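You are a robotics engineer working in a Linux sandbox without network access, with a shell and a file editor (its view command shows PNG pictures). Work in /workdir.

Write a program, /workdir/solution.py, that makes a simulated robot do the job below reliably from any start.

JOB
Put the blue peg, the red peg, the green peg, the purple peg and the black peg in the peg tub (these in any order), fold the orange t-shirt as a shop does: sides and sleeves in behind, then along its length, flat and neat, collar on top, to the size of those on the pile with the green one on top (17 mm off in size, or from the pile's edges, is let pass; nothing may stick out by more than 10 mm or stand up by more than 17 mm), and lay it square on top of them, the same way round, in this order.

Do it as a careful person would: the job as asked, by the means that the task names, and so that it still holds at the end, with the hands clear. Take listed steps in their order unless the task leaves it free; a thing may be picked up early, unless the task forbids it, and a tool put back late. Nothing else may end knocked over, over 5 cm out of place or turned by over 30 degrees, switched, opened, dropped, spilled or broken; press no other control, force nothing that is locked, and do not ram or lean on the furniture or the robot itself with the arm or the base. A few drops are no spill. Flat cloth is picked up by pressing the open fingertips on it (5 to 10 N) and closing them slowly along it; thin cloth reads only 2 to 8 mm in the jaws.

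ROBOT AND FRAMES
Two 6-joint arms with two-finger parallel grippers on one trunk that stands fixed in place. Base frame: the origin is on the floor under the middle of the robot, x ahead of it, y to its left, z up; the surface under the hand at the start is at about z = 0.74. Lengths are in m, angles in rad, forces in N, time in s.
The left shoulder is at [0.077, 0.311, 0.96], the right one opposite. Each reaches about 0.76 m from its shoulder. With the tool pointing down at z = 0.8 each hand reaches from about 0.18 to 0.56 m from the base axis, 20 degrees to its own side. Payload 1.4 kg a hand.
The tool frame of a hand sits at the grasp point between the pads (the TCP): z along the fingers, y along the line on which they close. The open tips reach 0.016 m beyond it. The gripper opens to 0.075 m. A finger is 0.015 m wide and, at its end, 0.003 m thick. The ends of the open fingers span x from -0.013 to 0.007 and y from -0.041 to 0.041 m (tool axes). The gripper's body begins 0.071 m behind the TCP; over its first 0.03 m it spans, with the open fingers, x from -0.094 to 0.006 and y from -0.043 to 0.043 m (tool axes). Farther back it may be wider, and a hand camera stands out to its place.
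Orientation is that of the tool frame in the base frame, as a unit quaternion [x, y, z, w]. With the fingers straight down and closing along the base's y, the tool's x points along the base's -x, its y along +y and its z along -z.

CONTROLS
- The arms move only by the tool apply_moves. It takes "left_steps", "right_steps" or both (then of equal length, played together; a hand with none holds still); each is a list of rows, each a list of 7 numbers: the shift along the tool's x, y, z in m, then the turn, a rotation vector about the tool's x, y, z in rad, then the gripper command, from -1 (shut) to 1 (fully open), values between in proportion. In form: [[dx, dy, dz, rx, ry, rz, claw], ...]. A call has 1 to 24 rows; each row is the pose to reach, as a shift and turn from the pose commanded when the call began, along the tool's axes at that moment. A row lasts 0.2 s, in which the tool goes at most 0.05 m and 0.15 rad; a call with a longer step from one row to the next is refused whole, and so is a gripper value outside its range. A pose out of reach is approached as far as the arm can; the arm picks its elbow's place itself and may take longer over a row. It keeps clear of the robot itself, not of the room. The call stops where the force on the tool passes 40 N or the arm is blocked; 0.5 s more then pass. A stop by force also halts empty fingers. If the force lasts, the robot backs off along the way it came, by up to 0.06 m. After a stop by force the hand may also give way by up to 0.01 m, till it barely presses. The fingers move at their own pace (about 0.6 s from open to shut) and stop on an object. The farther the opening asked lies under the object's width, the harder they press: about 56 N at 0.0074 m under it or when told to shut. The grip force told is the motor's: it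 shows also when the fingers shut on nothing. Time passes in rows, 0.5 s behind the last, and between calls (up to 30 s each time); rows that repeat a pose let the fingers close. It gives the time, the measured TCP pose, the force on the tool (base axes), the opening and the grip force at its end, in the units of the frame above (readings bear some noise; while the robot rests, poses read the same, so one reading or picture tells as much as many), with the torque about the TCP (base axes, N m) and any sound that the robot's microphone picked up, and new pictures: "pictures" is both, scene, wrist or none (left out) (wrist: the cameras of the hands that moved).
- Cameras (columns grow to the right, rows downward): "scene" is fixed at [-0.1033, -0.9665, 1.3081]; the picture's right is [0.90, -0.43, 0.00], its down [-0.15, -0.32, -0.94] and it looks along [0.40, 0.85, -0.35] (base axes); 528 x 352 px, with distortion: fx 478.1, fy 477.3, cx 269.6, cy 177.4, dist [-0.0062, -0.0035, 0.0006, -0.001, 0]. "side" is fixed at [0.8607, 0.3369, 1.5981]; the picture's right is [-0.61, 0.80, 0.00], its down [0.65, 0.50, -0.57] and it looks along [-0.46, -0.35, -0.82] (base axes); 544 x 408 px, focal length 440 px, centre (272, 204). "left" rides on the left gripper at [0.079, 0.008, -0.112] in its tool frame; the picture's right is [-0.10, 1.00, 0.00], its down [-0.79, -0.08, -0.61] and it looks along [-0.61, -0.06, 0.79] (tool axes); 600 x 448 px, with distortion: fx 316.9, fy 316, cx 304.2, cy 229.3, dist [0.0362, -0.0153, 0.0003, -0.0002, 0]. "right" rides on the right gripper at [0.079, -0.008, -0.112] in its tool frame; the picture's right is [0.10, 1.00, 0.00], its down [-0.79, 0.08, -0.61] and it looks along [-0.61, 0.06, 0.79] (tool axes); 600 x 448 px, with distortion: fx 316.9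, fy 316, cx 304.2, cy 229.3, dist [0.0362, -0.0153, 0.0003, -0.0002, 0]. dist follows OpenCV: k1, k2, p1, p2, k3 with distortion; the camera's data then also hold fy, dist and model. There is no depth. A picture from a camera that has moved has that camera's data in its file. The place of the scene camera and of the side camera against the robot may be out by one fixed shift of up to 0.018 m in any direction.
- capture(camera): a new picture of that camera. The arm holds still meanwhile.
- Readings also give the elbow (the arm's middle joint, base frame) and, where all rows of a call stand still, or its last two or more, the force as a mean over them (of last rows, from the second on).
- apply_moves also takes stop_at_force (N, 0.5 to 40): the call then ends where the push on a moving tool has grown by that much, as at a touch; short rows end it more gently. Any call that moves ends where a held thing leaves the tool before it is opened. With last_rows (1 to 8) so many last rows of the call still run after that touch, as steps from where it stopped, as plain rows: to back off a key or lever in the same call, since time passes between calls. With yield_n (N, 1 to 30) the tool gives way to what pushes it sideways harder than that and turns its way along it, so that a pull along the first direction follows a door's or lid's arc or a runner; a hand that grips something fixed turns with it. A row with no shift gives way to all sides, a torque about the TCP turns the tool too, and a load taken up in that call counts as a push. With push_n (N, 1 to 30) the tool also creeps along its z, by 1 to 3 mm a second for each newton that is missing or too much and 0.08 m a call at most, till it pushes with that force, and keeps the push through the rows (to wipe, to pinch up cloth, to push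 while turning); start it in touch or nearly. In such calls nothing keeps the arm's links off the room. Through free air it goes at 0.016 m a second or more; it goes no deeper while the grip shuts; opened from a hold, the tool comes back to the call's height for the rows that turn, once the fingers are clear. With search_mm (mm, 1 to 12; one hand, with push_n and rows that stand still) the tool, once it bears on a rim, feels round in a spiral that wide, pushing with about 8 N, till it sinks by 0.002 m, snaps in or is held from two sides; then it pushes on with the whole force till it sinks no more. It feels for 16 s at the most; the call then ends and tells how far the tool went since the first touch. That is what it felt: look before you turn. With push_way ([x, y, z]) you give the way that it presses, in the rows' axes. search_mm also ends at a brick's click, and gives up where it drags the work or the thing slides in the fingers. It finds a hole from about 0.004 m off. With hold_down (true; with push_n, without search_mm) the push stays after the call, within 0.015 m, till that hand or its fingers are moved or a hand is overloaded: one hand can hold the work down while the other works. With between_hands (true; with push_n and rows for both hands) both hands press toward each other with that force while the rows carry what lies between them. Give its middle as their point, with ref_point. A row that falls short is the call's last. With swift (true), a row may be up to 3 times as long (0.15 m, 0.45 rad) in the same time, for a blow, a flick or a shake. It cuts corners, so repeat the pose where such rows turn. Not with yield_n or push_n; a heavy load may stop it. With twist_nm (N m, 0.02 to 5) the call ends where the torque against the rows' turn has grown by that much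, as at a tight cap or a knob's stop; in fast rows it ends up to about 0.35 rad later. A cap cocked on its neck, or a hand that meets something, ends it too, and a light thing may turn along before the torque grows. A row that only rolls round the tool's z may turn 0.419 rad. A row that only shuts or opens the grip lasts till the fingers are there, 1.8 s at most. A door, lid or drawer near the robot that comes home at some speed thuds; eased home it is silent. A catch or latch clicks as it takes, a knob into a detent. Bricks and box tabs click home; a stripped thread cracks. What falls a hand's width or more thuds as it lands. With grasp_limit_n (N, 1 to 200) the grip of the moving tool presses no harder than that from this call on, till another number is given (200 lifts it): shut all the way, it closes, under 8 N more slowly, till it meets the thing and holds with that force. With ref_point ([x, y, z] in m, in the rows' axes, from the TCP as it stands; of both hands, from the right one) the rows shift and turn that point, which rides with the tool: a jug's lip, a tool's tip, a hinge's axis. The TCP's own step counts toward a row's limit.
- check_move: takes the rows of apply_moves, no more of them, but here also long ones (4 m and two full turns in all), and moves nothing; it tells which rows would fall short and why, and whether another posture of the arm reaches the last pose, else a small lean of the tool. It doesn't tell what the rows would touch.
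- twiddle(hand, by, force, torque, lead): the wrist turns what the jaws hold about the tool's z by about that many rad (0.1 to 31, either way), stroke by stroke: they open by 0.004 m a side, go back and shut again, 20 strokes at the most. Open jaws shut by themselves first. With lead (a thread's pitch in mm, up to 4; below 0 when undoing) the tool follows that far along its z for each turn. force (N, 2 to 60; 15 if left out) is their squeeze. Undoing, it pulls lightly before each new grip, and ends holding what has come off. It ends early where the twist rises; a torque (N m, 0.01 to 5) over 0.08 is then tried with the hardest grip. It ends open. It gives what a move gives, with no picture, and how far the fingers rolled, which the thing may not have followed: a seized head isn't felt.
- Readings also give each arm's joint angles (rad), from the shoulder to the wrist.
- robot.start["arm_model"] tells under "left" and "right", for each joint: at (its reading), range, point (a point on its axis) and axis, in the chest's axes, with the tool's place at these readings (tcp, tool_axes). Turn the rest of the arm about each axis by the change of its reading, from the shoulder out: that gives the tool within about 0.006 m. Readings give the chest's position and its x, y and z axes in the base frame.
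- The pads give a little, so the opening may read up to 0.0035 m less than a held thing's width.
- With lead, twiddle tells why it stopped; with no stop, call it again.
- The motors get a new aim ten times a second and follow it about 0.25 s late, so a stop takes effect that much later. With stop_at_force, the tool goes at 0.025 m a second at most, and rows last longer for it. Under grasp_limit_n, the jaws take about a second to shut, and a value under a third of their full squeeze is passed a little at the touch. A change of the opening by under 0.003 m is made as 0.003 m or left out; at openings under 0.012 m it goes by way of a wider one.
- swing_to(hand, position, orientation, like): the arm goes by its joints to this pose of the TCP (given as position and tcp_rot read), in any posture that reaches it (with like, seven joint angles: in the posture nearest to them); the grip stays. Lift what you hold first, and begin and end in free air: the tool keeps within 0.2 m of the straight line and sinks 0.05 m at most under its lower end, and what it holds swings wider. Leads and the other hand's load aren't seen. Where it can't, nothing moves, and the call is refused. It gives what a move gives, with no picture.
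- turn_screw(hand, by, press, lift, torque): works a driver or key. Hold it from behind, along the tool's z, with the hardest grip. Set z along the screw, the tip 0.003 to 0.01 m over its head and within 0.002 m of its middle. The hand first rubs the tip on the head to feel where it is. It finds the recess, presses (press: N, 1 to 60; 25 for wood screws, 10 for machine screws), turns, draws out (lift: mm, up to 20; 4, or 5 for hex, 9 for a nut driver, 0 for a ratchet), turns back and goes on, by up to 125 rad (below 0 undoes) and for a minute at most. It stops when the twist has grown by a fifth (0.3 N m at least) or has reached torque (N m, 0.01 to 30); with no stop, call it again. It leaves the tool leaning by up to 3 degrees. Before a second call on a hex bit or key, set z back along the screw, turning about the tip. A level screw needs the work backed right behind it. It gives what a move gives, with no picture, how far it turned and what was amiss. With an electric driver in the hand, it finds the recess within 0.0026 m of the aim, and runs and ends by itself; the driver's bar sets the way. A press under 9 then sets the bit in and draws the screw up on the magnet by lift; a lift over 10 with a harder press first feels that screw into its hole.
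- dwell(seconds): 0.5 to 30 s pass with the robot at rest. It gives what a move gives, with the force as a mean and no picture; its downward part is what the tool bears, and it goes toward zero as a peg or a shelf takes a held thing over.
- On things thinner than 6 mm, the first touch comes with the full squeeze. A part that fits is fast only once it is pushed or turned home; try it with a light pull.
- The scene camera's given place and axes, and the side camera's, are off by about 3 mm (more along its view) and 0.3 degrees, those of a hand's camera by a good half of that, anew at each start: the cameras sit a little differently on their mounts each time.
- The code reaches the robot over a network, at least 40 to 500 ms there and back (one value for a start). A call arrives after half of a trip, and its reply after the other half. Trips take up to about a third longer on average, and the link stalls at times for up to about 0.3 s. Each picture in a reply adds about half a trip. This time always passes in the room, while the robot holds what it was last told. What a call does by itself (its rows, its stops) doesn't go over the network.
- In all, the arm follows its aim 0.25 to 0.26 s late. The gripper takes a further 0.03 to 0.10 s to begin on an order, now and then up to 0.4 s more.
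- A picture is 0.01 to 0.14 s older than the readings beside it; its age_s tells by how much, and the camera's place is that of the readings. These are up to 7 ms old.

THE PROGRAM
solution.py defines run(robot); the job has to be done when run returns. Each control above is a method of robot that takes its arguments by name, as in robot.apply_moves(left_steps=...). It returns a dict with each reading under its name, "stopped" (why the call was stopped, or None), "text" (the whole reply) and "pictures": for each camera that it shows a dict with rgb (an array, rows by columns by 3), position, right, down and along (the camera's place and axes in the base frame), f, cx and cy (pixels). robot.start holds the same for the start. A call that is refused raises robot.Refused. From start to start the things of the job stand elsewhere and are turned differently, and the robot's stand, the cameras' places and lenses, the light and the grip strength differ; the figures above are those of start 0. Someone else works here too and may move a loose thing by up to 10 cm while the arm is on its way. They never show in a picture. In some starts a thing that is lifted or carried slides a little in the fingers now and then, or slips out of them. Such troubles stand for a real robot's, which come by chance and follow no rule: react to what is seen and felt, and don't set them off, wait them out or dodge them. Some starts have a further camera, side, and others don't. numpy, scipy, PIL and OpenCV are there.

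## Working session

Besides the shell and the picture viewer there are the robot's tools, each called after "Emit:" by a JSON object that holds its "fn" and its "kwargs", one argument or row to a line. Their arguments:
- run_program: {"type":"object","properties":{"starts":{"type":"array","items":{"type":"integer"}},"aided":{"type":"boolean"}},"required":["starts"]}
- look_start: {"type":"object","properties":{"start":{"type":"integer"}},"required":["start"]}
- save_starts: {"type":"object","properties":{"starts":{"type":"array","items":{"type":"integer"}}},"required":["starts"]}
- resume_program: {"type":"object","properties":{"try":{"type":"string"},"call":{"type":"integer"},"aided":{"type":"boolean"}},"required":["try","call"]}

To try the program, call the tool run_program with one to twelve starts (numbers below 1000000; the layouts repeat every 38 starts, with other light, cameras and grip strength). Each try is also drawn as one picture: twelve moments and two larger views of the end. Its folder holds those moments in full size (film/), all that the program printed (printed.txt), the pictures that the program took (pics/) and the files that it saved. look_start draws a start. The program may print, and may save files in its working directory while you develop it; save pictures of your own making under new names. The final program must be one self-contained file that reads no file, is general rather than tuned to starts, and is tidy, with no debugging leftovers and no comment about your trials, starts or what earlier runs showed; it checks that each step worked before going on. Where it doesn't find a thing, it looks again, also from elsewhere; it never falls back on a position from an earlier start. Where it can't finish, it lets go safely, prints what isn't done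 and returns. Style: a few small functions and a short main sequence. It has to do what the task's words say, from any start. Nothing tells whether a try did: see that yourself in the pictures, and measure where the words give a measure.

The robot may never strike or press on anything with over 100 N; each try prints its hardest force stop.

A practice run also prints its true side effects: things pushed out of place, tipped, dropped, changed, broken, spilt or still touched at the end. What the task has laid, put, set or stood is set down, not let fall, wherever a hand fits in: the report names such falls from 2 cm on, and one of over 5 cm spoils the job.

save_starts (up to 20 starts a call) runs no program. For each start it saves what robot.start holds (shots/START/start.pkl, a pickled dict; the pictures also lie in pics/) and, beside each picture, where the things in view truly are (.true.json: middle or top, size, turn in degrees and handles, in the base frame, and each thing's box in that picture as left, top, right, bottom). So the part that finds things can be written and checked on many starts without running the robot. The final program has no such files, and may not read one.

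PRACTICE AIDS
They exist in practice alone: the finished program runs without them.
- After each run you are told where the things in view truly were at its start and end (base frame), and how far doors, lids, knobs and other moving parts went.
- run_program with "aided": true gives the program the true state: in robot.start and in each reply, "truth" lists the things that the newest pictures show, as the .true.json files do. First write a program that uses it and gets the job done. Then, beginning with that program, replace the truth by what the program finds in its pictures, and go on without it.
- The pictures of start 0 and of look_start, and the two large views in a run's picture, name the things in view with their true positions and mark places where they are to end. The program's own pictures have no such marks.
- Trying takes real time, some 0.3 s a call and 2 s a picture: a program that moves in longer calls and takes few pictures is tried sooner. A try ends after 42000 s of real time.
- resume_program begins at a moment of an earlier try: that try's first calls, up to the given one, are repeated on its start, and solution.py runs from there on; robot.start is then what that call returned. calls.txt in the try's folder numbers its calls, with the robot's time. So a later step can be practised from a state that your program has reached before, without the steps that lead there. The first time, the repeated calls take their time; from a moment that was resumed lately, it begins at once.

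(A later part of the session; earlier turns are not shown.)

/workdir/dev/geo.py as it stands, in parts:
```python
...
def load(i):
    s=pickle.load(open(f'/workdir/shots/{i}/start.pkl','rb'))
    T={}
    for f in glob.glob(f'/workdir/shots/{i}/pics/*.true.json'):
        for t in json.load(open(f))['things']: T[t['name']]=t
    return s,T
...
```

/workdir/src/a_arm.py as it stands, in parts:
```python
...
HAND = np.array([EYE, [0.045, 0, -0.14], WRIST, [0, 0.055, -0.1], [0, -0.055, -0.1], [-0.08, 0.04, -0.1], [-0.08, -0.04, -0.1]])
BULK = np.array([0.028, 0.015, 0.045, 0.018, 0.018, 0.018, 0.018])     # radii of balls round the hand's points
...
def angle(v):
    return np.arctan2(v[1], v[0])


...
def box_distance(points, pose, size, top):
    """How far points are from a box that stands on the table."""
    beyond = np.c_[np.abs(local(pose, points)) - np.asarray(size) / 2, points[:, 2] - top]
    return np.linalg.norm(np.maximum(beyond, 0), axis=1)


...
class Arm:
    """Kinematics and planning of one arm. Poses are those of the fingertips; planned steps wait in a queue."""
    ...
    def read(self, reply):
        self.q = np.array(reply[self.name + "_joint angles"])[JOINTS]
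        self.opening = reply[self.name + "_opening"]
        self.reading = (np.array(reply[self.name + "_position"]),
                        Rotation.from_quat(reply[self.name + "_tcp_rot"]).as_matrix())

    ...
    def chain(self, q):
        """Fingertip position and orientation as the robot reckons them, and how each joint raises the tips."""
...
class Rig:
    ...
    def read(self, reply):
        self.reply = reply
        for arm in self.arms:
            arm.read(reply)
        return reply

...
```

```bash
cd /workdir; cat > dev/w2.py <<'EOF'
# poses at which the arm met the robot's body
exec(open('/workdir/dev/v.py').read())
for d in sorted(sum((glob.glob('/workdir/runs/'+g) for g in sys.argv[1].split(',')),[])):
    st,log=pickle.load(open(d+'/log.pkl','rb')); arms={h:Arm(st,h,{}) for h in('left','right')}; seen=0
    for i,(n,kw,x) in enumerate(log):
        t=x.get('text','')
        if "robot's body" in t and seen<4:
            for h in arms:
                if h+'_steps' in kw:
                    a=arms[h]; a.read(x); p,R=a.chain(a.q)[:2]; B=p+HAND@R.T
                    g=box_distance(B,(0,0,0),(0.33,1.02),0.85)-BULK
                    print(d[-12:],i+1,h[0],'tip',p.round(3),'yaw %.0f tilt %.0f'%(np.degrees(angle(-R[:,0])),np.degrees(np.arccos(-R[2,2]))),'gaps',(g*1e3).round(),'cam',B[0].round(3),'wrist',B[2].round(3),'q',np.degrees(a.q).round(),re.findall(r'row (\d+): the arm would[^;]*; short by ([\d.]+)',t)[:1],len(kw[h+'_steps']))
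            seen+=1
EOF
python3 dev/w2.py '019*,020*,022*' | cut -c1-250
```

```text
019_start117 216 l tip [ 0.229 -0.128  0.816] yaw -93 tilt 28 gaps [ 47.  77. 111. 110.  33. 116.  72.] cam [0.228 0.004 0.892] wrist [ 0.219 -0.08   0.996] q [ 67.  32. 101.  21.  82. -23.] [('17', '0.005')] 17
019_start118 63 l tip [0.302 0.213 0.757] yaw 5 tilt 18 gaps [ -8.  42. 106.  84.  92. 163. 169.] cam [0.184 0.208 0.853] wrist [0.284 0.22  0.943] q [ 20.  11. 148.   4.  95.  24.] [] 8
019_start119 121 r tip [ 0.277 -0.312  0.74 ] yaw 1 tilt 5 gaps [  0.  52. 118.  88.  91. 168. 171.] cam [ 0.189 -0.323  0.864] wrist [ 0.31  -0.324  0.924] q [ -6.  20. 140.  18.  85.  -7.] [('3', '0.005')] 3
019_start119 142 r tip [0.272 0.004 0.744] yaw 1 tilt 2 gaps [  1.  52. 118.  86.  88. 166. 167.] cam [0.187 0.006 0.87 ] wrist [0.308 0.01  0.927] q [51. 42. 99. 39. 92. 50.] [('3', '0.007')] 3
019_start127 72 l tip [ 0.235 -0.069  0.848] yaw -87 tilt 7 gaps [120. 141. 142. 140.  78. 126.  75.] cam [ 0.227 -0.002  0.984] wrist [ 0.232 -0.131  1.025] q [ 68.  50.  62.  74.  94. -18.] [] 17
019_start127 78 l tip [ 0.208 -0.062  0.86 ] yaw -93 tilt 9 gaps [126. 144. 142. 126.  88. 105.  77.] cam [0.204 0.    0.999] wrist [ 0.195 -0.129  1.034] q [ 73.  46.  66.  75.  96. -20.] [('8', '0.023')] 9
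019_start127 81 l tip [ 0.211 -0.068  0.815] yaw -140 tilt 24 gaps [122. 126. 119. 107.  50.  82.  70.] cam [0.307 0.016 0.899] wrist [ 0.236 -0.042  0.998] q [ 63.  30. 101.  42.  67. -76.] [('10', '0.02')] 11
019_start127 83 l tip [ 0.209 -0.067  0.803] yaw -140 tilt 24 gaps [117. 118. 108. 101.  40.  71.  58.] cam [0.305 0.016 0.887] wrist [ 0.235 -0.042  0.986] q [ 63.  31. 102.  40.  67. -76.] [('2', '0.004')] 14
019_start136 44 l tip [0.234 0.004 0.847] yaw -88 tilt 17 gaps [125. 139. 125. 133.  70. 109.  53.] cam [0.222 0.046 0.992] wrist [ 0.221 -0.087  1.01 ] q [ 67.  42.  79.  72. 100. -20.] [('17', '0.022')] 17
019_start136 48 l tip [0.221 0.032 0.796] yaw -158 tilt 18 gaps [140. 133. 104.  95.  55.  55.  46.] cam [0.327 0.081 0.893] wrist [0.233 0.046 0.982] q [  56.   19.  122.   40.   72. -102.] [('14', '0.024')] 14
019_start136 50 l tip [0.221 0.031 0.792] yaw -158 tilt 18 gaps [139. 131. 100.  93.  52.  51.  42.] cam [0.327 0.08  0.889] wrist [0.233 0.046 0.978] q [  56.   20.  122.   39.   72. -102.] [('1', '0.006')] 11
019_start142 76 l tip [ 0.264 -0.007  0.839] yaw -152 tilt 24 gaps [162. 151.  95. 105.  79.  33.  36.] cam [ 0.295 -0.01   0.988] wrist [ 0.18  -0.079  0.989] q [ 72.  38.  90.  64. 111. -76.] [('23', '0.012')] 23
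019_start142 103 l tip [0.311 0.167 0.78 ] yaw 19 tilt 25 gaps [  1.  51. 114.  75. 110. 155. 180.] cam [0.192 0.119 0.862] wrist [0.277 0.145 0.962] q [ 36.  13. 138.  17. 112.  52.] [('11', '0.014')] 11
019_start142 107 l tip [0.309 0.169 0.777] yaw 19 tilt 25 gaps [  0.  50. 113.  73. 109. 154. 179.] cam [0.191 0.12  0.86 ] wrist [0.278 0.145 0.96 ] q [ 35.  13. 138.  18. 112.  52.] [('1', '0.007')] 10
020_start158 76 l tip [ 0.265 -0.005  0.837] yaw -157 tilt 21 gaps [159. 148.  98. 102.  75.  36.  34.] cam [0.294 0.006 0.986] wrist [ 0.171 -0.047  0.993] q [ 72.  29. 104.  49. 111. -84.] [('1', '0.015')] 1
020_start160 66 l tip [0.293 0.209 0.749] yaw 2 tilt 11 gaps [ -3.  48. 113.  89.  92. 168. 171.] cam [0.188 0.211 0.859] wrist [0.298 0.217 0.935] q [ 19.  16. 142.  11.  92.  21.] [('5', '0.004')] 8
020_start160 81 l tip [0.303 0.122 0.768] yaw 4 tilt 18 gaps [ -1.  50. 115.  88.  94. 167. 173.] cam [0.187 0.124 0.865] wrist [0.288 0.136 0.953] q [ 36.  16. 136.  11.  97.  38.] [('1', '0.01')] 8
020_start160 91 l tip [0.297 0.129 0.766] yaw 6 tilt 16 gaps [ -3.  48. 113.  82.  92. 163. 170.] cam [0.183 0.126 0.867] wrist [0.286 0.14  0.952] q [ 35.  16. 137.  13.  97.  39.] [('1', '0.006')] 8
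020_start160 180 r tip [ 0.275 -0.026  0.742] yaw -3 tilt 4 gaps [ -2.  50. 115.  90.  84. 169. 164.] cam [ 0.187 -0.014  0.865] wrist [ 0.306 -0.018  0.926] q [ 49.  39. 106.  35.  94.  52.] [('3', '0.008')] 3
020_start166 79 l tip [0.277 0.187 0.746] yaw -20 tilt 8 gaps [ -6.  44. 105.  99.  62. 169. 141.] cam [0.183 0.217 0.863] wrist [0.291 0.176 0.932] q [ 28.  19. 139.  15.  93.   8.] [('3', '0.004')] 8
020_start170 79 l tip [0.302 0.075 0.786] yaw -4 tilt 23 gaps [ -3.  48. 114.  88.  81. 166. 161.] cam [0.177 0.091 0.872] wrist [0.269 0.089 0.97 ] q [ 45.  15. 132.  12. 102.  39.] [('13', '0.012')] 13
020_start170 82 l tip [0.302 0.075 0.785] yaw -4 tilt 23 gaps [ -3.  48. 113.  88.  80. 166. 161.] cam [0.177 0.091 0.871] wrist [0.27  0.089 0.969] q [ 45.  16. 132.  12. 102.  39.] [('1', '0.007')] 10
020_start171 90 l tip [0.29  0.029 0.764] yaw 23 tilt 14 gaps [ -1.  48. 109.  62. 104. 141. 171.] cam [ 0.185 -0.009  0.868] wrist [0.282 0.035 0.951] q [ 50.  29. 116.  28. 103.  72.] [('1', '0.006')] 8
020_start171 100 l tip [0.295 0.028 0.766] yaw 24 tilt 15 gaps [  2.  51. 111.  65. 108. 144. 175.] cam [ 0.189 -0.01   0.868] wrist [0.283 0.036 0.952] q [ 50.  28. 117.  27. 103.  72.] [('1', '0.011')] 8
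020_start178 159 r tip [ 0.261 -0.342  0.751] yaw -3 tilt 13 gaps [ -4.  43. 108.  78.  71. 156. 151.] cam [ 0.174 -0.31   0.872] wrist [ 0.295 -0.305  0.931] q [ -1.  15. 144.  18. 102.   2.] [('7', '0.005')] 7
020_start184 132 r tip [ 0.263 -0.323  0.74 ] yaw -0 tilt 6 gaps [ -6.  44. 110.  79.  79. 159. 159.] cam [ 0.18  -0.336  0.866] wrist [ 0.302 -0.343  0.922] q [-10.  20. 141.  19.  84. -10.] [('3', '0.004')] 3
022_start190 103 l tip [ 0.292 -0.02   0.756] yaw 1 tilt 11 gaps [ -1.  51. 117.  89.  91. 168. 170.] cam [ 0.187 -0.021  0.866] wrist [ 0.297 -0.018  0.943] q [ 53.  39. 102.  33.  99.  54.] [('3', '0.011')] 8
022_start195 37 l tip [0.299 0.164 0.755] yaw 16 tilt 15 gaps [ -1.  49. 111.  77. 106. 156. 178.] cam [0.191 0.143 0.859] wrist [0.292 0.177 0.941] q [ 28.  16. 140.  10.  96.  43.] [('2', '0.004')] 8
022_start195 67 l tip [0.297 0.247 0.758] yaw -6 tilt 15 gaps [ -3.  49. 114.  97.  84. 173. 165.] cam [0.187 0.267 0.861] wrist [0.293 0.261 0.944] q [ 10.  11. 147.   8.  87.   4.] [('2', '0.004')] 8
022_start209 35 l tip [0.287 0.035 0.777] yaw 23 tilt 19 gaps [ -3.  46. 108.  56.  97. 136. 166.] cam [ 0.177 -0.008  0.873] wrist [0.268 0.032 0.963] q [ 52.  26. 117.  31. 107.  74.] [('10', '0.01')] 10
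022_start209 37 l tip [0.288 0.035 0.774] yaw 23 tilt 19 gaps [ -5.  44. 106.  56.  98. 136. 166.] cam [ 0.178 -0.009  0.869] wrist [0.269 0.031 0.96 ] q [ 52.  27. 117.  30. 107.  74.] [('1', '0.006')] 9
022_start209 105 l tip [0.293 0.031 0.762] yaw 23 tilt 14 gaps [  1.  50. 110.  65. 107. 144. 175.] cam [ 0.189 -0.007  0.866] wrist [0.285 0.037 0.948] q [ 49.  29. 116.  28. 103.  72.] [('1', '0.004')] 8
022_start216 158 r tip [ 0.264 -0.346  0.747] yaw -3 tilt 13 gaps [ -5.  44. 110.  81.  74. 160. 155.] cam [ 0.178 -0.313  0.869] wrist [ 0.299 -0.308  0.927] q [ -2.  17. 143.  17. 103.   1.] [('7', '0.003')] 7
022_start216 182 r tip [ 0.27  -0.146  0.74 ] yaw -3 tilt 3 gaps [ -4.  47. 113.  87.  81. 166. 162.] cam [ 0.184 -0.136  0.865] wrist [ 0.305 -0.14   0.923] q [ 33.  27. 129.  24.  93.  36.] [('3', '0.006')] 3
022_start218 31 l tip [ 0.267 -0.003  0.839] yaw -154 tilt 24 gaps [164. 152.  95. 106.  81.  33.  36.] cam [ 0.298 -0.008  0.988] wrist [ 0.181 -0.075  0.989] q [ 72.  38.  91.  63. 111. -78.] [('15', '0.012')] 15
022_start378 123 r tip [ 0.274 -0.346  0.74 ] yaw -3 tilt 5 gaps [ -5.  47. 112.  88.  82. 167. 162.] cam [ 0.184 -0.349  0.863] wrist [ 0.304 -0.359  0.923] q [-14.  20. 141.  17.  86. -10.] [('3', '0.003')] 3
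022_start378 146 r tip [ 0.262 -0.014  0.751] yaw -4 tilt 3 gaps [ -2.  44. 109.  77.  70. 156. 151.] cam [ 0.173 -0.007  0.874] wrist [ 0.293 -0.014  0.935] q [ 51.  36. 108.  34.  93.  54.] [('2', '0.012')] 3
022_start378 148 r tip [ 0.26  -0.017  0.749] yaw -4 tilt 3 gaps [ -4.  42. 107.  76.  69. 155. 150.] cam [ 0.173 -0.01   0.873] wrist [ 0.293 -0.017  0.933] q [ 51.  36. 109.  34.  93.  54.] [('1', '0.02')] 7
022_start378 160 r tip [ 0.259 -0.016  0.749] yaw -3 tilt 3 gaps [ -4.  42. 107.  75.  69. 154. 149.] cam [ 0.172 -0.009  0.873] wrist [ 0.292 -0.016  0.933] q [ 51.  36. 109.  34.  92.  54.] [('2', '0.011')] 3
```

```bash
cd /workdir; ls; cat build.sh; wc -l src/*.py; cat src/a_arm.py
```

```text
build.sh
dev
old
pics
runs
shots
solution.py
src
start0
# dev build: sh build.sh x11
(cat src/a_arm.py src/b_see.py src/c_pegs.py src/c_cloth.py; sed 's/^def run(/def job(/' src/d_main.py; cat dev/harness.py dev/$1.py) > solution.py
  340 src/a_arm.py
  275 src/b_see.py
  607 src/c_cloth.py
  170 src/c_pegs.py
   23 src/d_main.py
 1415 total
from contextlib import suppress
from functools import cached_property
from itertools import product, takewhile

import cv2
import numpy as np
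from scipy.optimize import least_squares
from scipy.spatial import cKDTree
from scipy.spatial.transform import Rotation

rad = np.radians
UP = np.array([0.0, 0.0, 1.0])
TABLE = 0.74
TRAVEL = 0.85                                   # fingertips at this height clear everything on the table
OPEN = 0.075
TIP = np.array([-0.003, 0.0, 0.016])            # middle of the fingertips, from the TCP
EYE = np.array([0.082, 0.0, -0.128])            # hand camera, from the fingertips
WRIST = np.array([-0.041, 0.0, -0.1823])        # where the last two axes meet, from the fingertips
HAND = np.array([EYE, [0.045, 0, -0.14], WRIST, [0, 0.055, -0.1], [0, -0.055, -0.1], [-0.08, 0.04, -0.1], [-0.08, -0.04, -0.1]])
BULK = np.array([0.028, 0.015, 0.045, 0.018, 0.018, 0.018, 0.018])     # radii of balls round the hand's points
LINKS = 0.264, 0.2522, 0.0739                   # upper arm, forearm and wrist
CROOK = 0.2402                                  # the elbow's reading when the arm is straight
JOINTS = [0, 1, 3, 4, 5, 6]                     # the readings that belong to real joints
DEAD_BAND = rad([0.3, 1.25, 1.05, 1.25, 0.75, 1.05])   # how far friction makes each joint trail
STIFFNESS = np.array([80.0, 80.0, 80.0, 10.0, 10.0, 10.0])


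class Failed(Exception):
    """A step that cannot be finished."""


# ---------------------------------------------------------------- geometry

def rot(v):
    return cv2.Rodrigues(np.asarray(v, float))[0]


def rotvec(R):
    return Rotation.from_matrix(R).as_rotvec()


def heading(a):
    return np.array([np.cos(a), np.sin(a), 0.0])


def angle(v):
    return np.arctan2(v[1], v[0])


def wrap(a, period=2 * np.pi):
    return (a + period / 2) % period - period / 2


def at(p, z):
    return np.array([p[0], p[1], z])


def blend(R0, R1, share):
    return R0 @ rot(share * rotvec(R0.T @ R1))


def pointing(yaw, tilt=0.0, side=0.0, spin=0.0):
    """Fingers down, closing across the heading yaw. Tilt swings the tips along it, side to its left,
    and spin turns the hand to the left about its fingers."""
    return rot(yaw * UP) @ rot([side, 0, 0]) @ rot([0, -tilt, 0]) @ rot(spin * UP) @ np.diag([-1.0, 1.0, -1.0])


def placed(pose, points, z=TABLE):
    """Points given in the frame of a pose (x, y, yaw), in the base frame."""
    points = np.asarray(points, float)
    return at(pose, z) + points[..., :1] * heading(pose[2]) + points[..., 1:2] * heading(pose[2] + np.pi / 2)


def local(pose, points):
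    """Base points in the frame of a pose: along its heading, and to the left of it."""
    d = np.asarray(points)[..., :2] - np.asarray(pose[:2])
    return np.stack([d @ heading(pose[2])[:2], d @ heading(pose[2] + np.pi / 2)[:2]], -1)


def box_distance(points, pose, size, top):
    """How far points are from a box that stands on the table."""
    beyond = np.c_[np.abs(local(pose, points)) - np.asarray(size) / 2, points[:, 2] - top]
    return np.linalg.norm(np.maximum(beyond, 0), axis=1)


# ---------------------------------------------------------------- arms

class Arm:
    """Kinematics and planning of one arm. Poses are those of the fingertips; planned steps wait in a queue."""

    def __init__(self, start, name, obstacles):
        model, chest = start["arm_model"][name], np.array(start["chest position"])
        self.name, self.side, self.obstacles = name, 1 if name == "left" else -1, obstacles
        self.home = np.array(model["at"])[JOINTS]
        self.limits = np.array(model["range"])[JOINTS]
        self.limits[2] = 0.3, 2.9
        self.points = np.array(model["point"])[JOINTS] + chest
        self.axes = np.array(model["axis"])[JOINTS]
        self.axes /= np.linalg.norm(self.axes, axis=1, keepdims=True)
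        self.tcp = np.array(model["tcp"]) + chest
        self.frame = Rotation.from_matrix(np.array(model["tool_axes"]).T).as_matrix()
        self.errors, self.shift = np.zeros(15), np.zeros(3)
        self.usual = self.solve(at(self.points[0] + [0.36, 0, 0], TABLE), pointing(0))
        self.white = table_colour(start["pictures"][name]["rgb"])
        self.read(start)
        self.sync()
        self.gap = OPEN

    def read(self, reply):
        self.q = np.array(reply[self.name + "_joint angles"])[JOINTS]
        self.opening = reply[self.name + "_opening"]
        self.reading = (np.array(reply[self.name + "_position"]),
                        Rotation.from_quat(reply[self.name + "_tcp_rot"]).as_matrix())

    def sync(self):
        """Plans on from where the arm is."""
        self.command, self.aim, self.wanted = self.reading, self.q, self.q
        self.trail, self.bias, self.queue = np.zeros(6), np.zeros(6), []

    def correct(self, errors):
        """Takes joint offsets (6), the camera's mount (6) and the fingertips' error in the usual posture (3)."""
        self.errors = errors
        self.shift = self.chain(self.usual)[0] - self.chain(self.usual + errors[:6])[0] + errors[12:]

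    def chain(self, q):
        """Fingertip position and orientation as the robot reckons them, and how each joint raises the tips."""
        R, t, points, axes = np.eye(3), np.zeros(3), np.empty((6, 3)), np.empty((6, 3))
        for j in range(6):
            points[j], axes[j] = R @ self.points[j] + t, R @ self.axes[j]
            turn = rot(self.axes[j] * (q[j] - self.home[j]))
            t = t + R @ (self.points[j] - turn @ self.points[j])
            R = R @ turn
        tip = R @ (self.tcp + self.frame @ TIP) + t
        return tip, R @ self.frame, axes[:, 0] * (tip - points)[:, 1] - axes[:, 1] * (tip - points)[:, 0]

    def corrected(self, q):
        tip, R, _ = self.chain(q + self.errors[:6])
        return tip + self.shift, R

    def pose(self):
        return self.corrected(self.q)

    def goal(self):
        return self.corrected(self.aim)

    def bearing(self, p):
        return angle(np.asarray(p)[:2] - self.points[0, :2])

    def span(self, p):
        return np.linalg.norm(np.asarray(p)[:2] - self.points[0, :2])

    def solve(self, p, R, margin=0.03):
        """Joint angles for a pose, or None if it is out of reach."""
        wrist, (upper, fore, last) = p - self.shift + R @ WRIST, LINKS
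        waist = self.bearing(wrist)
        R = rot(-waist * UP) @ R
        pitch, sway = np.arctan2(R[0, 2], R[2, 2]) % (2 * np.pi), -np.arcsin(R[1, 2])
        out = self.span(wrist) - self.span(self.points[1]) - last * np.sin(pitch)
        up = wrist[2] - self.points[1, 2] - last * np.cos(pitch)
        elbow = np.arccos(np.clip((out ** 2 + up ** 2 - upper ** 2 - fore ** 2) / (2 * upper * fore), -1, 1))
        shoulder = np.arctan2(out, up) - np.arctan2(fore * np.sin(elbow), upper + fore * np.cos(elbow))
        roll = angle((rot([0, pitch, 0]) @ rot([sway, 0, 0])).T @ R[:, 0])
        waist, sway, roll = np.sign(self.axes[0, 2]) * np.array([waist, sway, roll])
        q = np.array([waist, shoulder, elbow + CROOK, pitch - shoulder - elbow - CROOK, sway + np.pi / 2, roll]) - self.errors[:6]
        inside = (q > self.limits[:, 0] + margin) & (q < self.limits[:, 1] - margin)
        return q if inside.all() and elbow > 0.2 + 3 * margin else None

    def clear(self, p, R):
        """Whether the hand's body and camera keep off the table, the trunk and the known things."""
        balls = p + HAND @ R.T
        gaps = [box_distance(balls, *box) for box in self.obstacles.values()]
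        return (np.min([balls[:, 2] - TABLE, *gaps], 0) > BULK).all()

    def reaches(self, p, R):
        return self.solve(p, R, margin=0.08) is not None and self.clear(p, R)

    def step(self, p, R, gap=None, press=0.0):
        """Plans one step; at either end of its reach the hand leans as it needs."""
        for lean in rad(sorted(range(30, -31, -2), key=abs)):
            q = self.solve(p, rot(lean * heading(self.bearing(p) - np.pi / 2)) @ R, margin=0.05)
            if q is not None:
                self.aim = q
                return self.stay(1, gap, press)
        raise Failed(f"the place {np.round(p, 2)} is out of the {self.name} arm's reach")

    def stay(self, count=1, gap=None, press=0.0):
        self.gap = self.gap if gap is None else gap
        self.queue += [(self.aim, self.gap, press)] * count
        return self

    def line(self, p, R=None, gap=None, press=0.0, pace=0.03):
        """Plans a straight line from the last planned pose."""
        p0, R0 = self.goal()
        turn = rotvec(R0.T @ (R0 if R is None else R))
        count = int(max(np.linalg.norm(p - p0) / pace, np.linalg.norm(turn) / 0.11) - 0.01) + 1
        for s in np.arange(1, count + 1) / count:
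            self.step(p0 + s * (p - p0), R0 @ rot(s * turn), gap, press)
        return self

    def swing(self, p, R, gap=None, pace=0.04):
        """Plans a way through joint space that neither sags nor comes near the trunk."""
        q0, q1, p0 = self.aim, self.solve(p, R), self.goal()[0]
        if q1 is None:
            return self.step(p, R)
        self.bias = np.zeros(6)
        count = int(max(np.linalg.norm(p - p0), np.abs(q1 - q0).max() * 0.3) / pace) + 1
        for s in np.arange(1, count) / count:
            self.aim = q0 + s * (q1 - q0)
            tip, frame = self.goal()
            tip[2] = max(tip[2], p0[2] + s * (p[2] - p0[2]))
            places = [tip + out * heading(self.bearing(tip)) for out in np.arange(0, 0.15, 0.005)]
            places = [c for c in places if self.clear(c, frame)][:1]
            if places and self.solve(places[0], frame) is not None:
                self.aim = self.solve(places[0], frame)
            self.stay(1, gap)
        return self.step(p, R, gap)

    def above(self, p, R):
        """A place over p at travelling height, drawn back or out as far as the arm needs."""
        places = [at(p, max(p[2], TRAVEL)) + out * heading(self.bearing(p)) for out in sorted(np.arange(-0.1, 0.1, 0.01), key=abs)]
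        return next((c for c in places if self.reaches(c, R)), p)

    def trim(self):
        """Changes the joints' lead so that those that came to rest off their aim go on to it, or back."""
        error, lead = self.aim - self.q, DEAD_BAND * self.trail + self.bias
        pull = self.aim + lead - self.q
        off = np.abs(error) > rad([0.1, 0.15, 0.15, 0.3, 0.3, 0.6])
        lead = np.where(off, np.where(error * pull > 0, lead + error, -0.6 * pull), lead)
        self.trail = np.where(off, np.sign(error), self.trail)
        self.bias = np.clip(lead - DEAD_BAND * self.trail, -rad(2), rad(2))
        return self.stay()

    def order(self, q, gap, press):
        """The TCP command for a step; it leads the joints by their friction and adds the wanted downward push."""
        self.trail = np.clip(self.trail + (q - self.wanted) / rad(0.25), -1, 1)
        self.wanted = q
        lead = DEAD_BAND * self.trail + self.bias - press * self.chain(q)[2] / STIFFNESS
        tip, R, _ = self.chain(np.clip(q + lead, self.limits[:, 0] + 0.005, self.limits[:, 1] - 0.005))
        return tip - R @ TIP, R, 2 * gap / OPEN - 1


class Rig:
    """Both arms and their cameras."""

    def __init__(self, robot):
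        self.robot, self.reply = robot, robot.start
        self.obstacles = {"trunk": ((0, 0, 0), (0.33, 1.02), 0.85), "shoulders": ((0, 0, 0), (0.24, 0.9), 1.05)}
        self.left, self.right = self.arms = [Arm(robot.start, name, self.obstacles) for name in ("left", "right")]

    def read(self, reply):
        self.reply = reply
        for arm in self.arms:
            arm.read(reply)
        return reply

    def rows(self, arms):
        """Empties the arms' queues into rows of commands, one for each arm, that are short enough to play."""
        rows = [[(*arm.command, None) for arm in arms]]
        for i in range(max(len(arm.queue) for arm in arms)):
            pairs = [(last, arm.order(*arm.queue[min(i, len(arm.queue) - 1)])) for arm, last in zip(arms, rows[-1])]
            count = 1 + int(max(max(np.linalg.norm(b[0] - a[0]) / 0.049, np.linalg.norm(rotvec(a[1].T @ b[1])) / 0.148)
                                for a, b in pairs))
            for s in np.arange(1, count + 1) / count:
                rows.append([(a[0] + s * (b[0] - a[0]), blend(a[1], b[1], s), b[2]) for a, b in pairs])
        for arm in arms:
            arm.queue = []
        return rows[1:]

    def play(self):
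        """Plays what is planned for both arms together; tells whether it ran to its end."""
        arms = [arm for arm in self.arms if arm.queue]
        rows = self.rows(arms) if arms else []
        while rows:
            part, rows, call = rows[:24], rows[24:], {}
            for k, arm in enumerate(arms):
                p0, R0 = arm.command
                call[arm.name + "_steps"] = [[*(R0.T @ (p - p0)).tolist(), *rotvec(R0.T @ R).tolist(), float(claw)]
                                             for p, R, claw in (row[k] for row in part)]
                arm.command = part[-1][k][:2]
            reply = self.read(self.robot.apply_moves(**call))
            astray = any(np.linalg.norm(arm.reading[0] - arm.command[0]) > 0.07 for arm in arms)
            if reply["stopped"] or "out of reach" in reply["text"] or astray:
                self.anchor(self.arms if reply["stopped"] else arms)
                return False
        return True

    def anchor(self, arms):
        """After a move that fell short, makes the pose that was reached the commanded one."""
        reply = self.reply
        for arm in arms:
            arm.sync()
        for arm in arms:
            with suppress(self.robot.Refused):
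                self.read(self.robot.swing_to(hand=arm.name, position=reply[arm.name + "_position"],
                                              orientation=reply[arm.name + "_tcp_rot"], like=reply[arm.name + "_joint angles"]))

    def settle(self, *arms, within=0.002):
        """Plays the plan and works off what friction has left of the way, with the hands in free air."""
        done = self.play()
        for _ in range(3):
            for arm in arms:
                if done and np.linalg.norm(arm.pose()[0] - arm.goal()[0]) > within:
                    arm.trim()
            done = done and self.play()
        return done

    def go(self, arm, p, R, gap=None):
        """Takes the hand to a pose by a way that clears the things on the table."""
        for _ in range(2):
            if arm.goal()[0][2] < TABLE + 0.025:
                arm.line(arm.goal()[0] + 0.03 * UP)
            if arm.goal()[0][2] < TRAVEL - 0.01:
                arm.line(arm.above(*arm.goal()), pace=0.04)
            arm.swing(arm.above(p, R), R, gap)
            if p[2] < TRAVEL:
                arm.line(p)
            if not self.play() or np.abs(arm.q - arm.aim).max() < rad(4):
                return
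            note(self, "ASTRAY", np.degrees(arm.q - arm.aim))
            self.anchor([arm])

    def park(self, arm):
        place = np.array([0.28, 0.3 if arm is self.left else -0.42, 1.0])
        if np.linalg.norm(arm.goal()[0] - place) > 0.01:
            self.go(arm, place, pointing(0, rad(5)), OPEN)

    def look(self, arm):
        return Picture(self.robot.capture(camera=arm.name)["pictures"][arm.name], arm)

    def overlook(self, arm, target, height, yaw, gap=None):
        """A picture of a place from as straight above as the arm can, the picture's down about along yaw."""
        out = arm.bearing(target)
        ways = product(np.arange(-0.2, 0.5, 0.025), (0, 0.3, 0.6), height * np.array([1, 0.94, 0.88, 0.8]))
        for back, share, high in sorted(ways, key=lambda w: abs(w[0]) + 0.2 * w[1] - 2.5 * w[2]):
            R = rot(-np.arctan2(back, high) * heading(out + np.pi / 2)) @ pointing(yaw + share * wrap(out - yaw), rad(-22))
            p = at(target, TABLE + high) - back * heading(out) - R @ EYE
            if arm.reaches(p, R):
                self.go(arm, p, R, gap)
                break
        return self.look(arm)
```

```bash
cd /workdir; cat src/c_pegs.py src/d_main.py
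```

```text
# ---------------------------------------------------------------- finding the things

def find_shirt(rig):
    """The pose of the open shirt; its outline also serves to calibrate both arms."""
    pics = []
    for place, yaw in (((0.42, -0.25), 90), ((0.45, -0.25), -70), ((0.45, 0.0), 70), ((0.55, -0.5), -90)):
        pics.append(rig.overlook(rig.right, place, 0.4, rad(yaw)))
        shirt, score = match_shirt(pics)
        if score > 0.55 and len(pics) > 1:
            break
    if score < 0.45:
        raise Failed("the orange t-shirt was not found")
    rig.obstacles["beyond the table"] = (0.5, shirt[1] + 1.22, 0), (2.0, 1.0), 2.0
    views = {rig.right: ((0.0, -0.12, 0.3, -80), (0.32, -0.22, 0.23, -10), (0.36, 0.15, 0.28, 30), (0.03, 0.12, 0.24, 50)),
             rig.left: ((0.22, 0.05, 0.4, -90), (0.03, 0.14, 0.23, -60), (0.32, 0.2, 0.24, -40), (0.25, 0.15, 0.35, 20),
                        (0.03, 0.1, 0.3, -130))}
    for arm in (rig.right, rig.left):
        pics = [pic for pic in pics if pic.arm is arm]
        pics += [rig.overlook(arm, placed(shirt, (u, v)), height, rad(yaw)) for u, v, height, yaw in views[arm]]
        fitted, error = calibrate(arm, pics, shirt)
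        note(rig, "found", arm.name, fitted, "err", error, "offs", np.degrees(arm.errors[:6]), arm.errors[6:9], arm.errors[12:])
        shirt = fitted if arm is rig.right else shirt
        rig.park(arm)
    return shirt


def search(rig, arm, name, see, places):
    """Looks over one place after another, and then again from another side, till a thing is seen."""
    for yaw, place in product((90, -30), places):
        found = see(rig.overlook(arm, place, 0.4, rad(yaw) * np.sign(arm.bearing(place) + 0.3)))
        if found is not None:
            return found
    raise Failed(f"the {name} was not found")


# ---------------------------------------------------------------- the pegs

COLOURS = ["blue", "red", "green", "purple", "black"]
SLOTS = [(-0.02, 0), (0.02, 0), (-0.015, 1), (0.015, 1), (0.0, 2)]      # off the tub's middle, and the layer
LEFT = [(0.08, 0.35), (0.3, 0.36), (0.08, 0.5), (0.08, 0.15), (0.33, 0.52), (0.33, 0.15)]     # places to search, from the hem


def cheapest(options, fits, what):
    """The cheapest of some (cost, position, orientation) that fits."""
    for _, p, R in sorted(options, key=lambda o: o[0]):
        if fits(p, R):
            return p, R
    raise Failed(f"{what} is out of reach")


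def mouth(p, R):
    """The place over the tub's rim from which the hand goes down to p."""
    return at(p, RIM + 0.02) - 0.008 * at(R[:, 2], 0)


def tub_pose(arm, tub, slot, axis=None):
    """The hand's pose for setting a peg, whose axis in the hand is given, down in a slot of the tub."""
    fingers = np.array([[x, y * (0.016 + 0.28 * s), -s] for s in np.arange(0, 0.09, 0.01) for x in (0.009, -0.01 - 0.9 * s) for y in (-1, 1)])
    options, out = [], arm.bearing(tub)
    for turn, tilt in product(rad(np.arange(-40, 41, 10)), rad(np.arange(0, 56, 5))):
        R = pointing(out + turn, tilt)
        slant = 0.0 if axis is None else abs(R[2] @ axis)
        ends = np.outer([-1, 1], R[:, 0] * PEG[0] / 2 / np.linalg.norm(R[:2, 0]))
        for along, share, lift in product((0, 0.007, 0.014), (1, 0.7), (0, 0.008, 0.016, 0.03)):
            p = placed((*tub[:2], out + turn), (along, share * slot[0]), TABLE + 0.009 + 0.011 * slot[1] + 0.35 * slant * PEG[0] + lift)
            low = p + fingers @ R.T
            room = 0.058 - np.abs(local(tub, np.vstack([low[low[:, 2] < RIM], p + ends, mouth(p, R) + ends]))).max()
            if room > 0.003:
                options.append((lift + 0.03 * slant + 0.01 * abs(tilt - 0.3) + 0.005 * abs(turn) + 0.02 * (1 - share)
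                                + 3 * max(0.013 - room, 0), p, R))
    return cheapest(options, lambda p, R: arm.reaches(p, R) and arm.reaches(mouth(p, R), R), "the tub")


def peg_pose(arm, peg, tilt):
    """The hand's pose for taking a peg across its width, with about the given tilt."""
    options = [(abs(t - tilt) + 2 * abs(side) + 0.1 * abs(wrap(yaw - arm.bearing(peg))), at(peg, TABLE + 0.006 + 0.005 * abs(t)), pointing(yaw, t, side))
               for yaw, t, side in product((peg[2], peg[2] + np.pi), rad(np.arange(-35, 41, 5)), rad(np.arange(-30, 31, 10)))]
    return cheapest(options, lambda p, R: arm.reaches(p, R) and arm.reaches(p + 0.024 * UP, R), "a peg")


def take_peg(rig, arm, colour, peg, tilt):
    """Takes a peg after a close look; gives its axis in the hand, or None if it is not held."""
    for _ in range(3):
        R = peg_pose(arm, peg, tilt)[1]
        before, peg = peg, see_peg(rig.overlook(arm, peg, 0.235, angle(-R[:, 0])), colour)
        note(rig, colour, before, peg)
        if peg is None:
            return None
        if np.linalg.norm(peg[:2] - before[:2]) < 0.02:
            break
    p, R = peg_pose(arm, peg, tilt)
    rig.go(arm, p + 0.024 * UP, R, 0.046)
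    rig.settle(arm, within=0.003)
    arm.line(p, pace=0.008).stay().stay(4, gap=0.0)
    rig.play()
    note(rig, "grip", arm=arm)
    arm.line(arm.goal()[0] + 0.025 * UP).line(arm.above(*arm.goal()))
    rig.play()
    return R.T @ heading(peg[2]) if 0.01 < arm.opening < 0.03 else None


def see_tub_again(rig, arm, tub, places):
    """The tub's pose from close by."""
    for _ in range(3):
        before, tub = tub, see_tub(rig.overlook(arm, tub, 0.27, arm.bearing(tub)))
        note(rig, "tub", before, tub, arm=arm)
        if tub is None:
            tub = search(rig, arm, "peg tub", see_tub, [before, *places])
        rig.obstacles["tub"] = tub, TUB, RIM
        if np.linalg.norm(tub[:2] - before[:2]) < 0.025:
            break
    return tub


def put_peg(rig, arm, slot, axis, places):
    """Sets the held peg down in the tub; tells whether it stayed in the hand till then."""
    for attempt in range(3):
        tub = see_tub_again(rig, arm, rig.obstacles["tub"][0], places)
        p, R = tub_pose(arm, tub, (slot[0] / (1 + attempt), slot[1]), axis)
        if arm.opening < 0.01:
            return False
        arm.swing(arm.above(p, R), R).line(mouth(p, R))
        if rig.settle(arm, within=0.003):
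            arm.line(p, pace=0.012).stay()
            rig.play()
        note(rig, "down", p, arm=arm)
        held, inside = arm.opening > 0.01, np.linalg.norm(arm.pose()[0] - p) < 0.022 + 0.008 * attempt
        if inside:
            arm.stay(3, gap=max(arm.opening, 0.015) + 0.009)
        arm.line(mouth(p, R), R, pace=0.02).line(arm.above(p, R))
        rig.play()
        if inside:
            return held
    raise Failed("a peg could not be lowered into the tub")


def clear_pegs(rig, shirt):
    """Puts every peg that lies on the table in the tub."""
    arm, places = rig.left, placed(shirt, LEFT)
    rig.obstacles["tub"] = search(rig, arm, "peg tub", see_tub, places[1:]), TUB, RIM
    left, known, tries = set(COLOURS), {}, dict.fromkeys(COLOURS, 0)

    def see_pegs(pic):
        eye = pic.place()[0]
        for colour, peg in ((colour, see_peg(pic, colour)) for colour in COLOURS):
            if peg is not None:
                sight = at(peg, TABLE) + np.outer([0, 0.02, 0.04], eye - at(peg, TABLE)) / (eye[2] - TABLE)
                if box_distance(sight, *rig.obstacles["tub"]).min() > 0.003:
                    known[colour] = peg
        return known or None

    while left:
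        if not known:
            search(rig, arm, " and the ".join(f"{colour} peg" for colour in left), see_pegs, places)
        left |= set(known)
        tub, slot = rig.obstacles["tub"][0], SLOTS[-len(left)]
        colour = min(known, key=lambda c: (tries[c], -np.linalg.norm(known[c][:2] - tub[:2])))
        tries[colour] += 1
        if tries[colour] > 5:
            raise Failed(f"not in the tub: {', '.join(left)}")
        axis = take_peg(rig, arm, colour, known.pop(colour), np.arccos(-tub_pose(arm, tub, slot)[1][2, 2]) / tries[colour])
        if axis is not None and put_peg(rig, arm, slot, axis, places):
            left.remove(colour)
        arm.gap = OPEN
        if not left:
            see_pegs(rig.overlook(arm, tub, 0.4, -np.pi / 2))
            left = set(known)
    rig.park(arm)


# ---------------------------------------------------------------- the job

def run(robot):
    rig = Rig(robot)
    to_do = ["put the pegs in the tub", "fold the t-shirt", "lay it square on the pile"]
    try:
        rig.park(rig.left)
        shirt = find_shirt(rig)
        clear_pegs(rig, shirt)
        to_do.pop(0)
        packet, edge = fold_shirt(rig, shirt)
        save(rig, "packet", packet=packet, edge=edge)
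        to_do.pop(0)
        stack(rig, packet, edge)
    except (Failed, robot.Refused) as reason:
        note(rig, "NOT DONE", to_do, reason)
        print(f"Not done: {'; '.join(to_do)} ({reason}).")
    with suppress(Failed, robot.Refused):
        put_down(rig)
        for arm in rig.arms:
            rig.park(arm)
```

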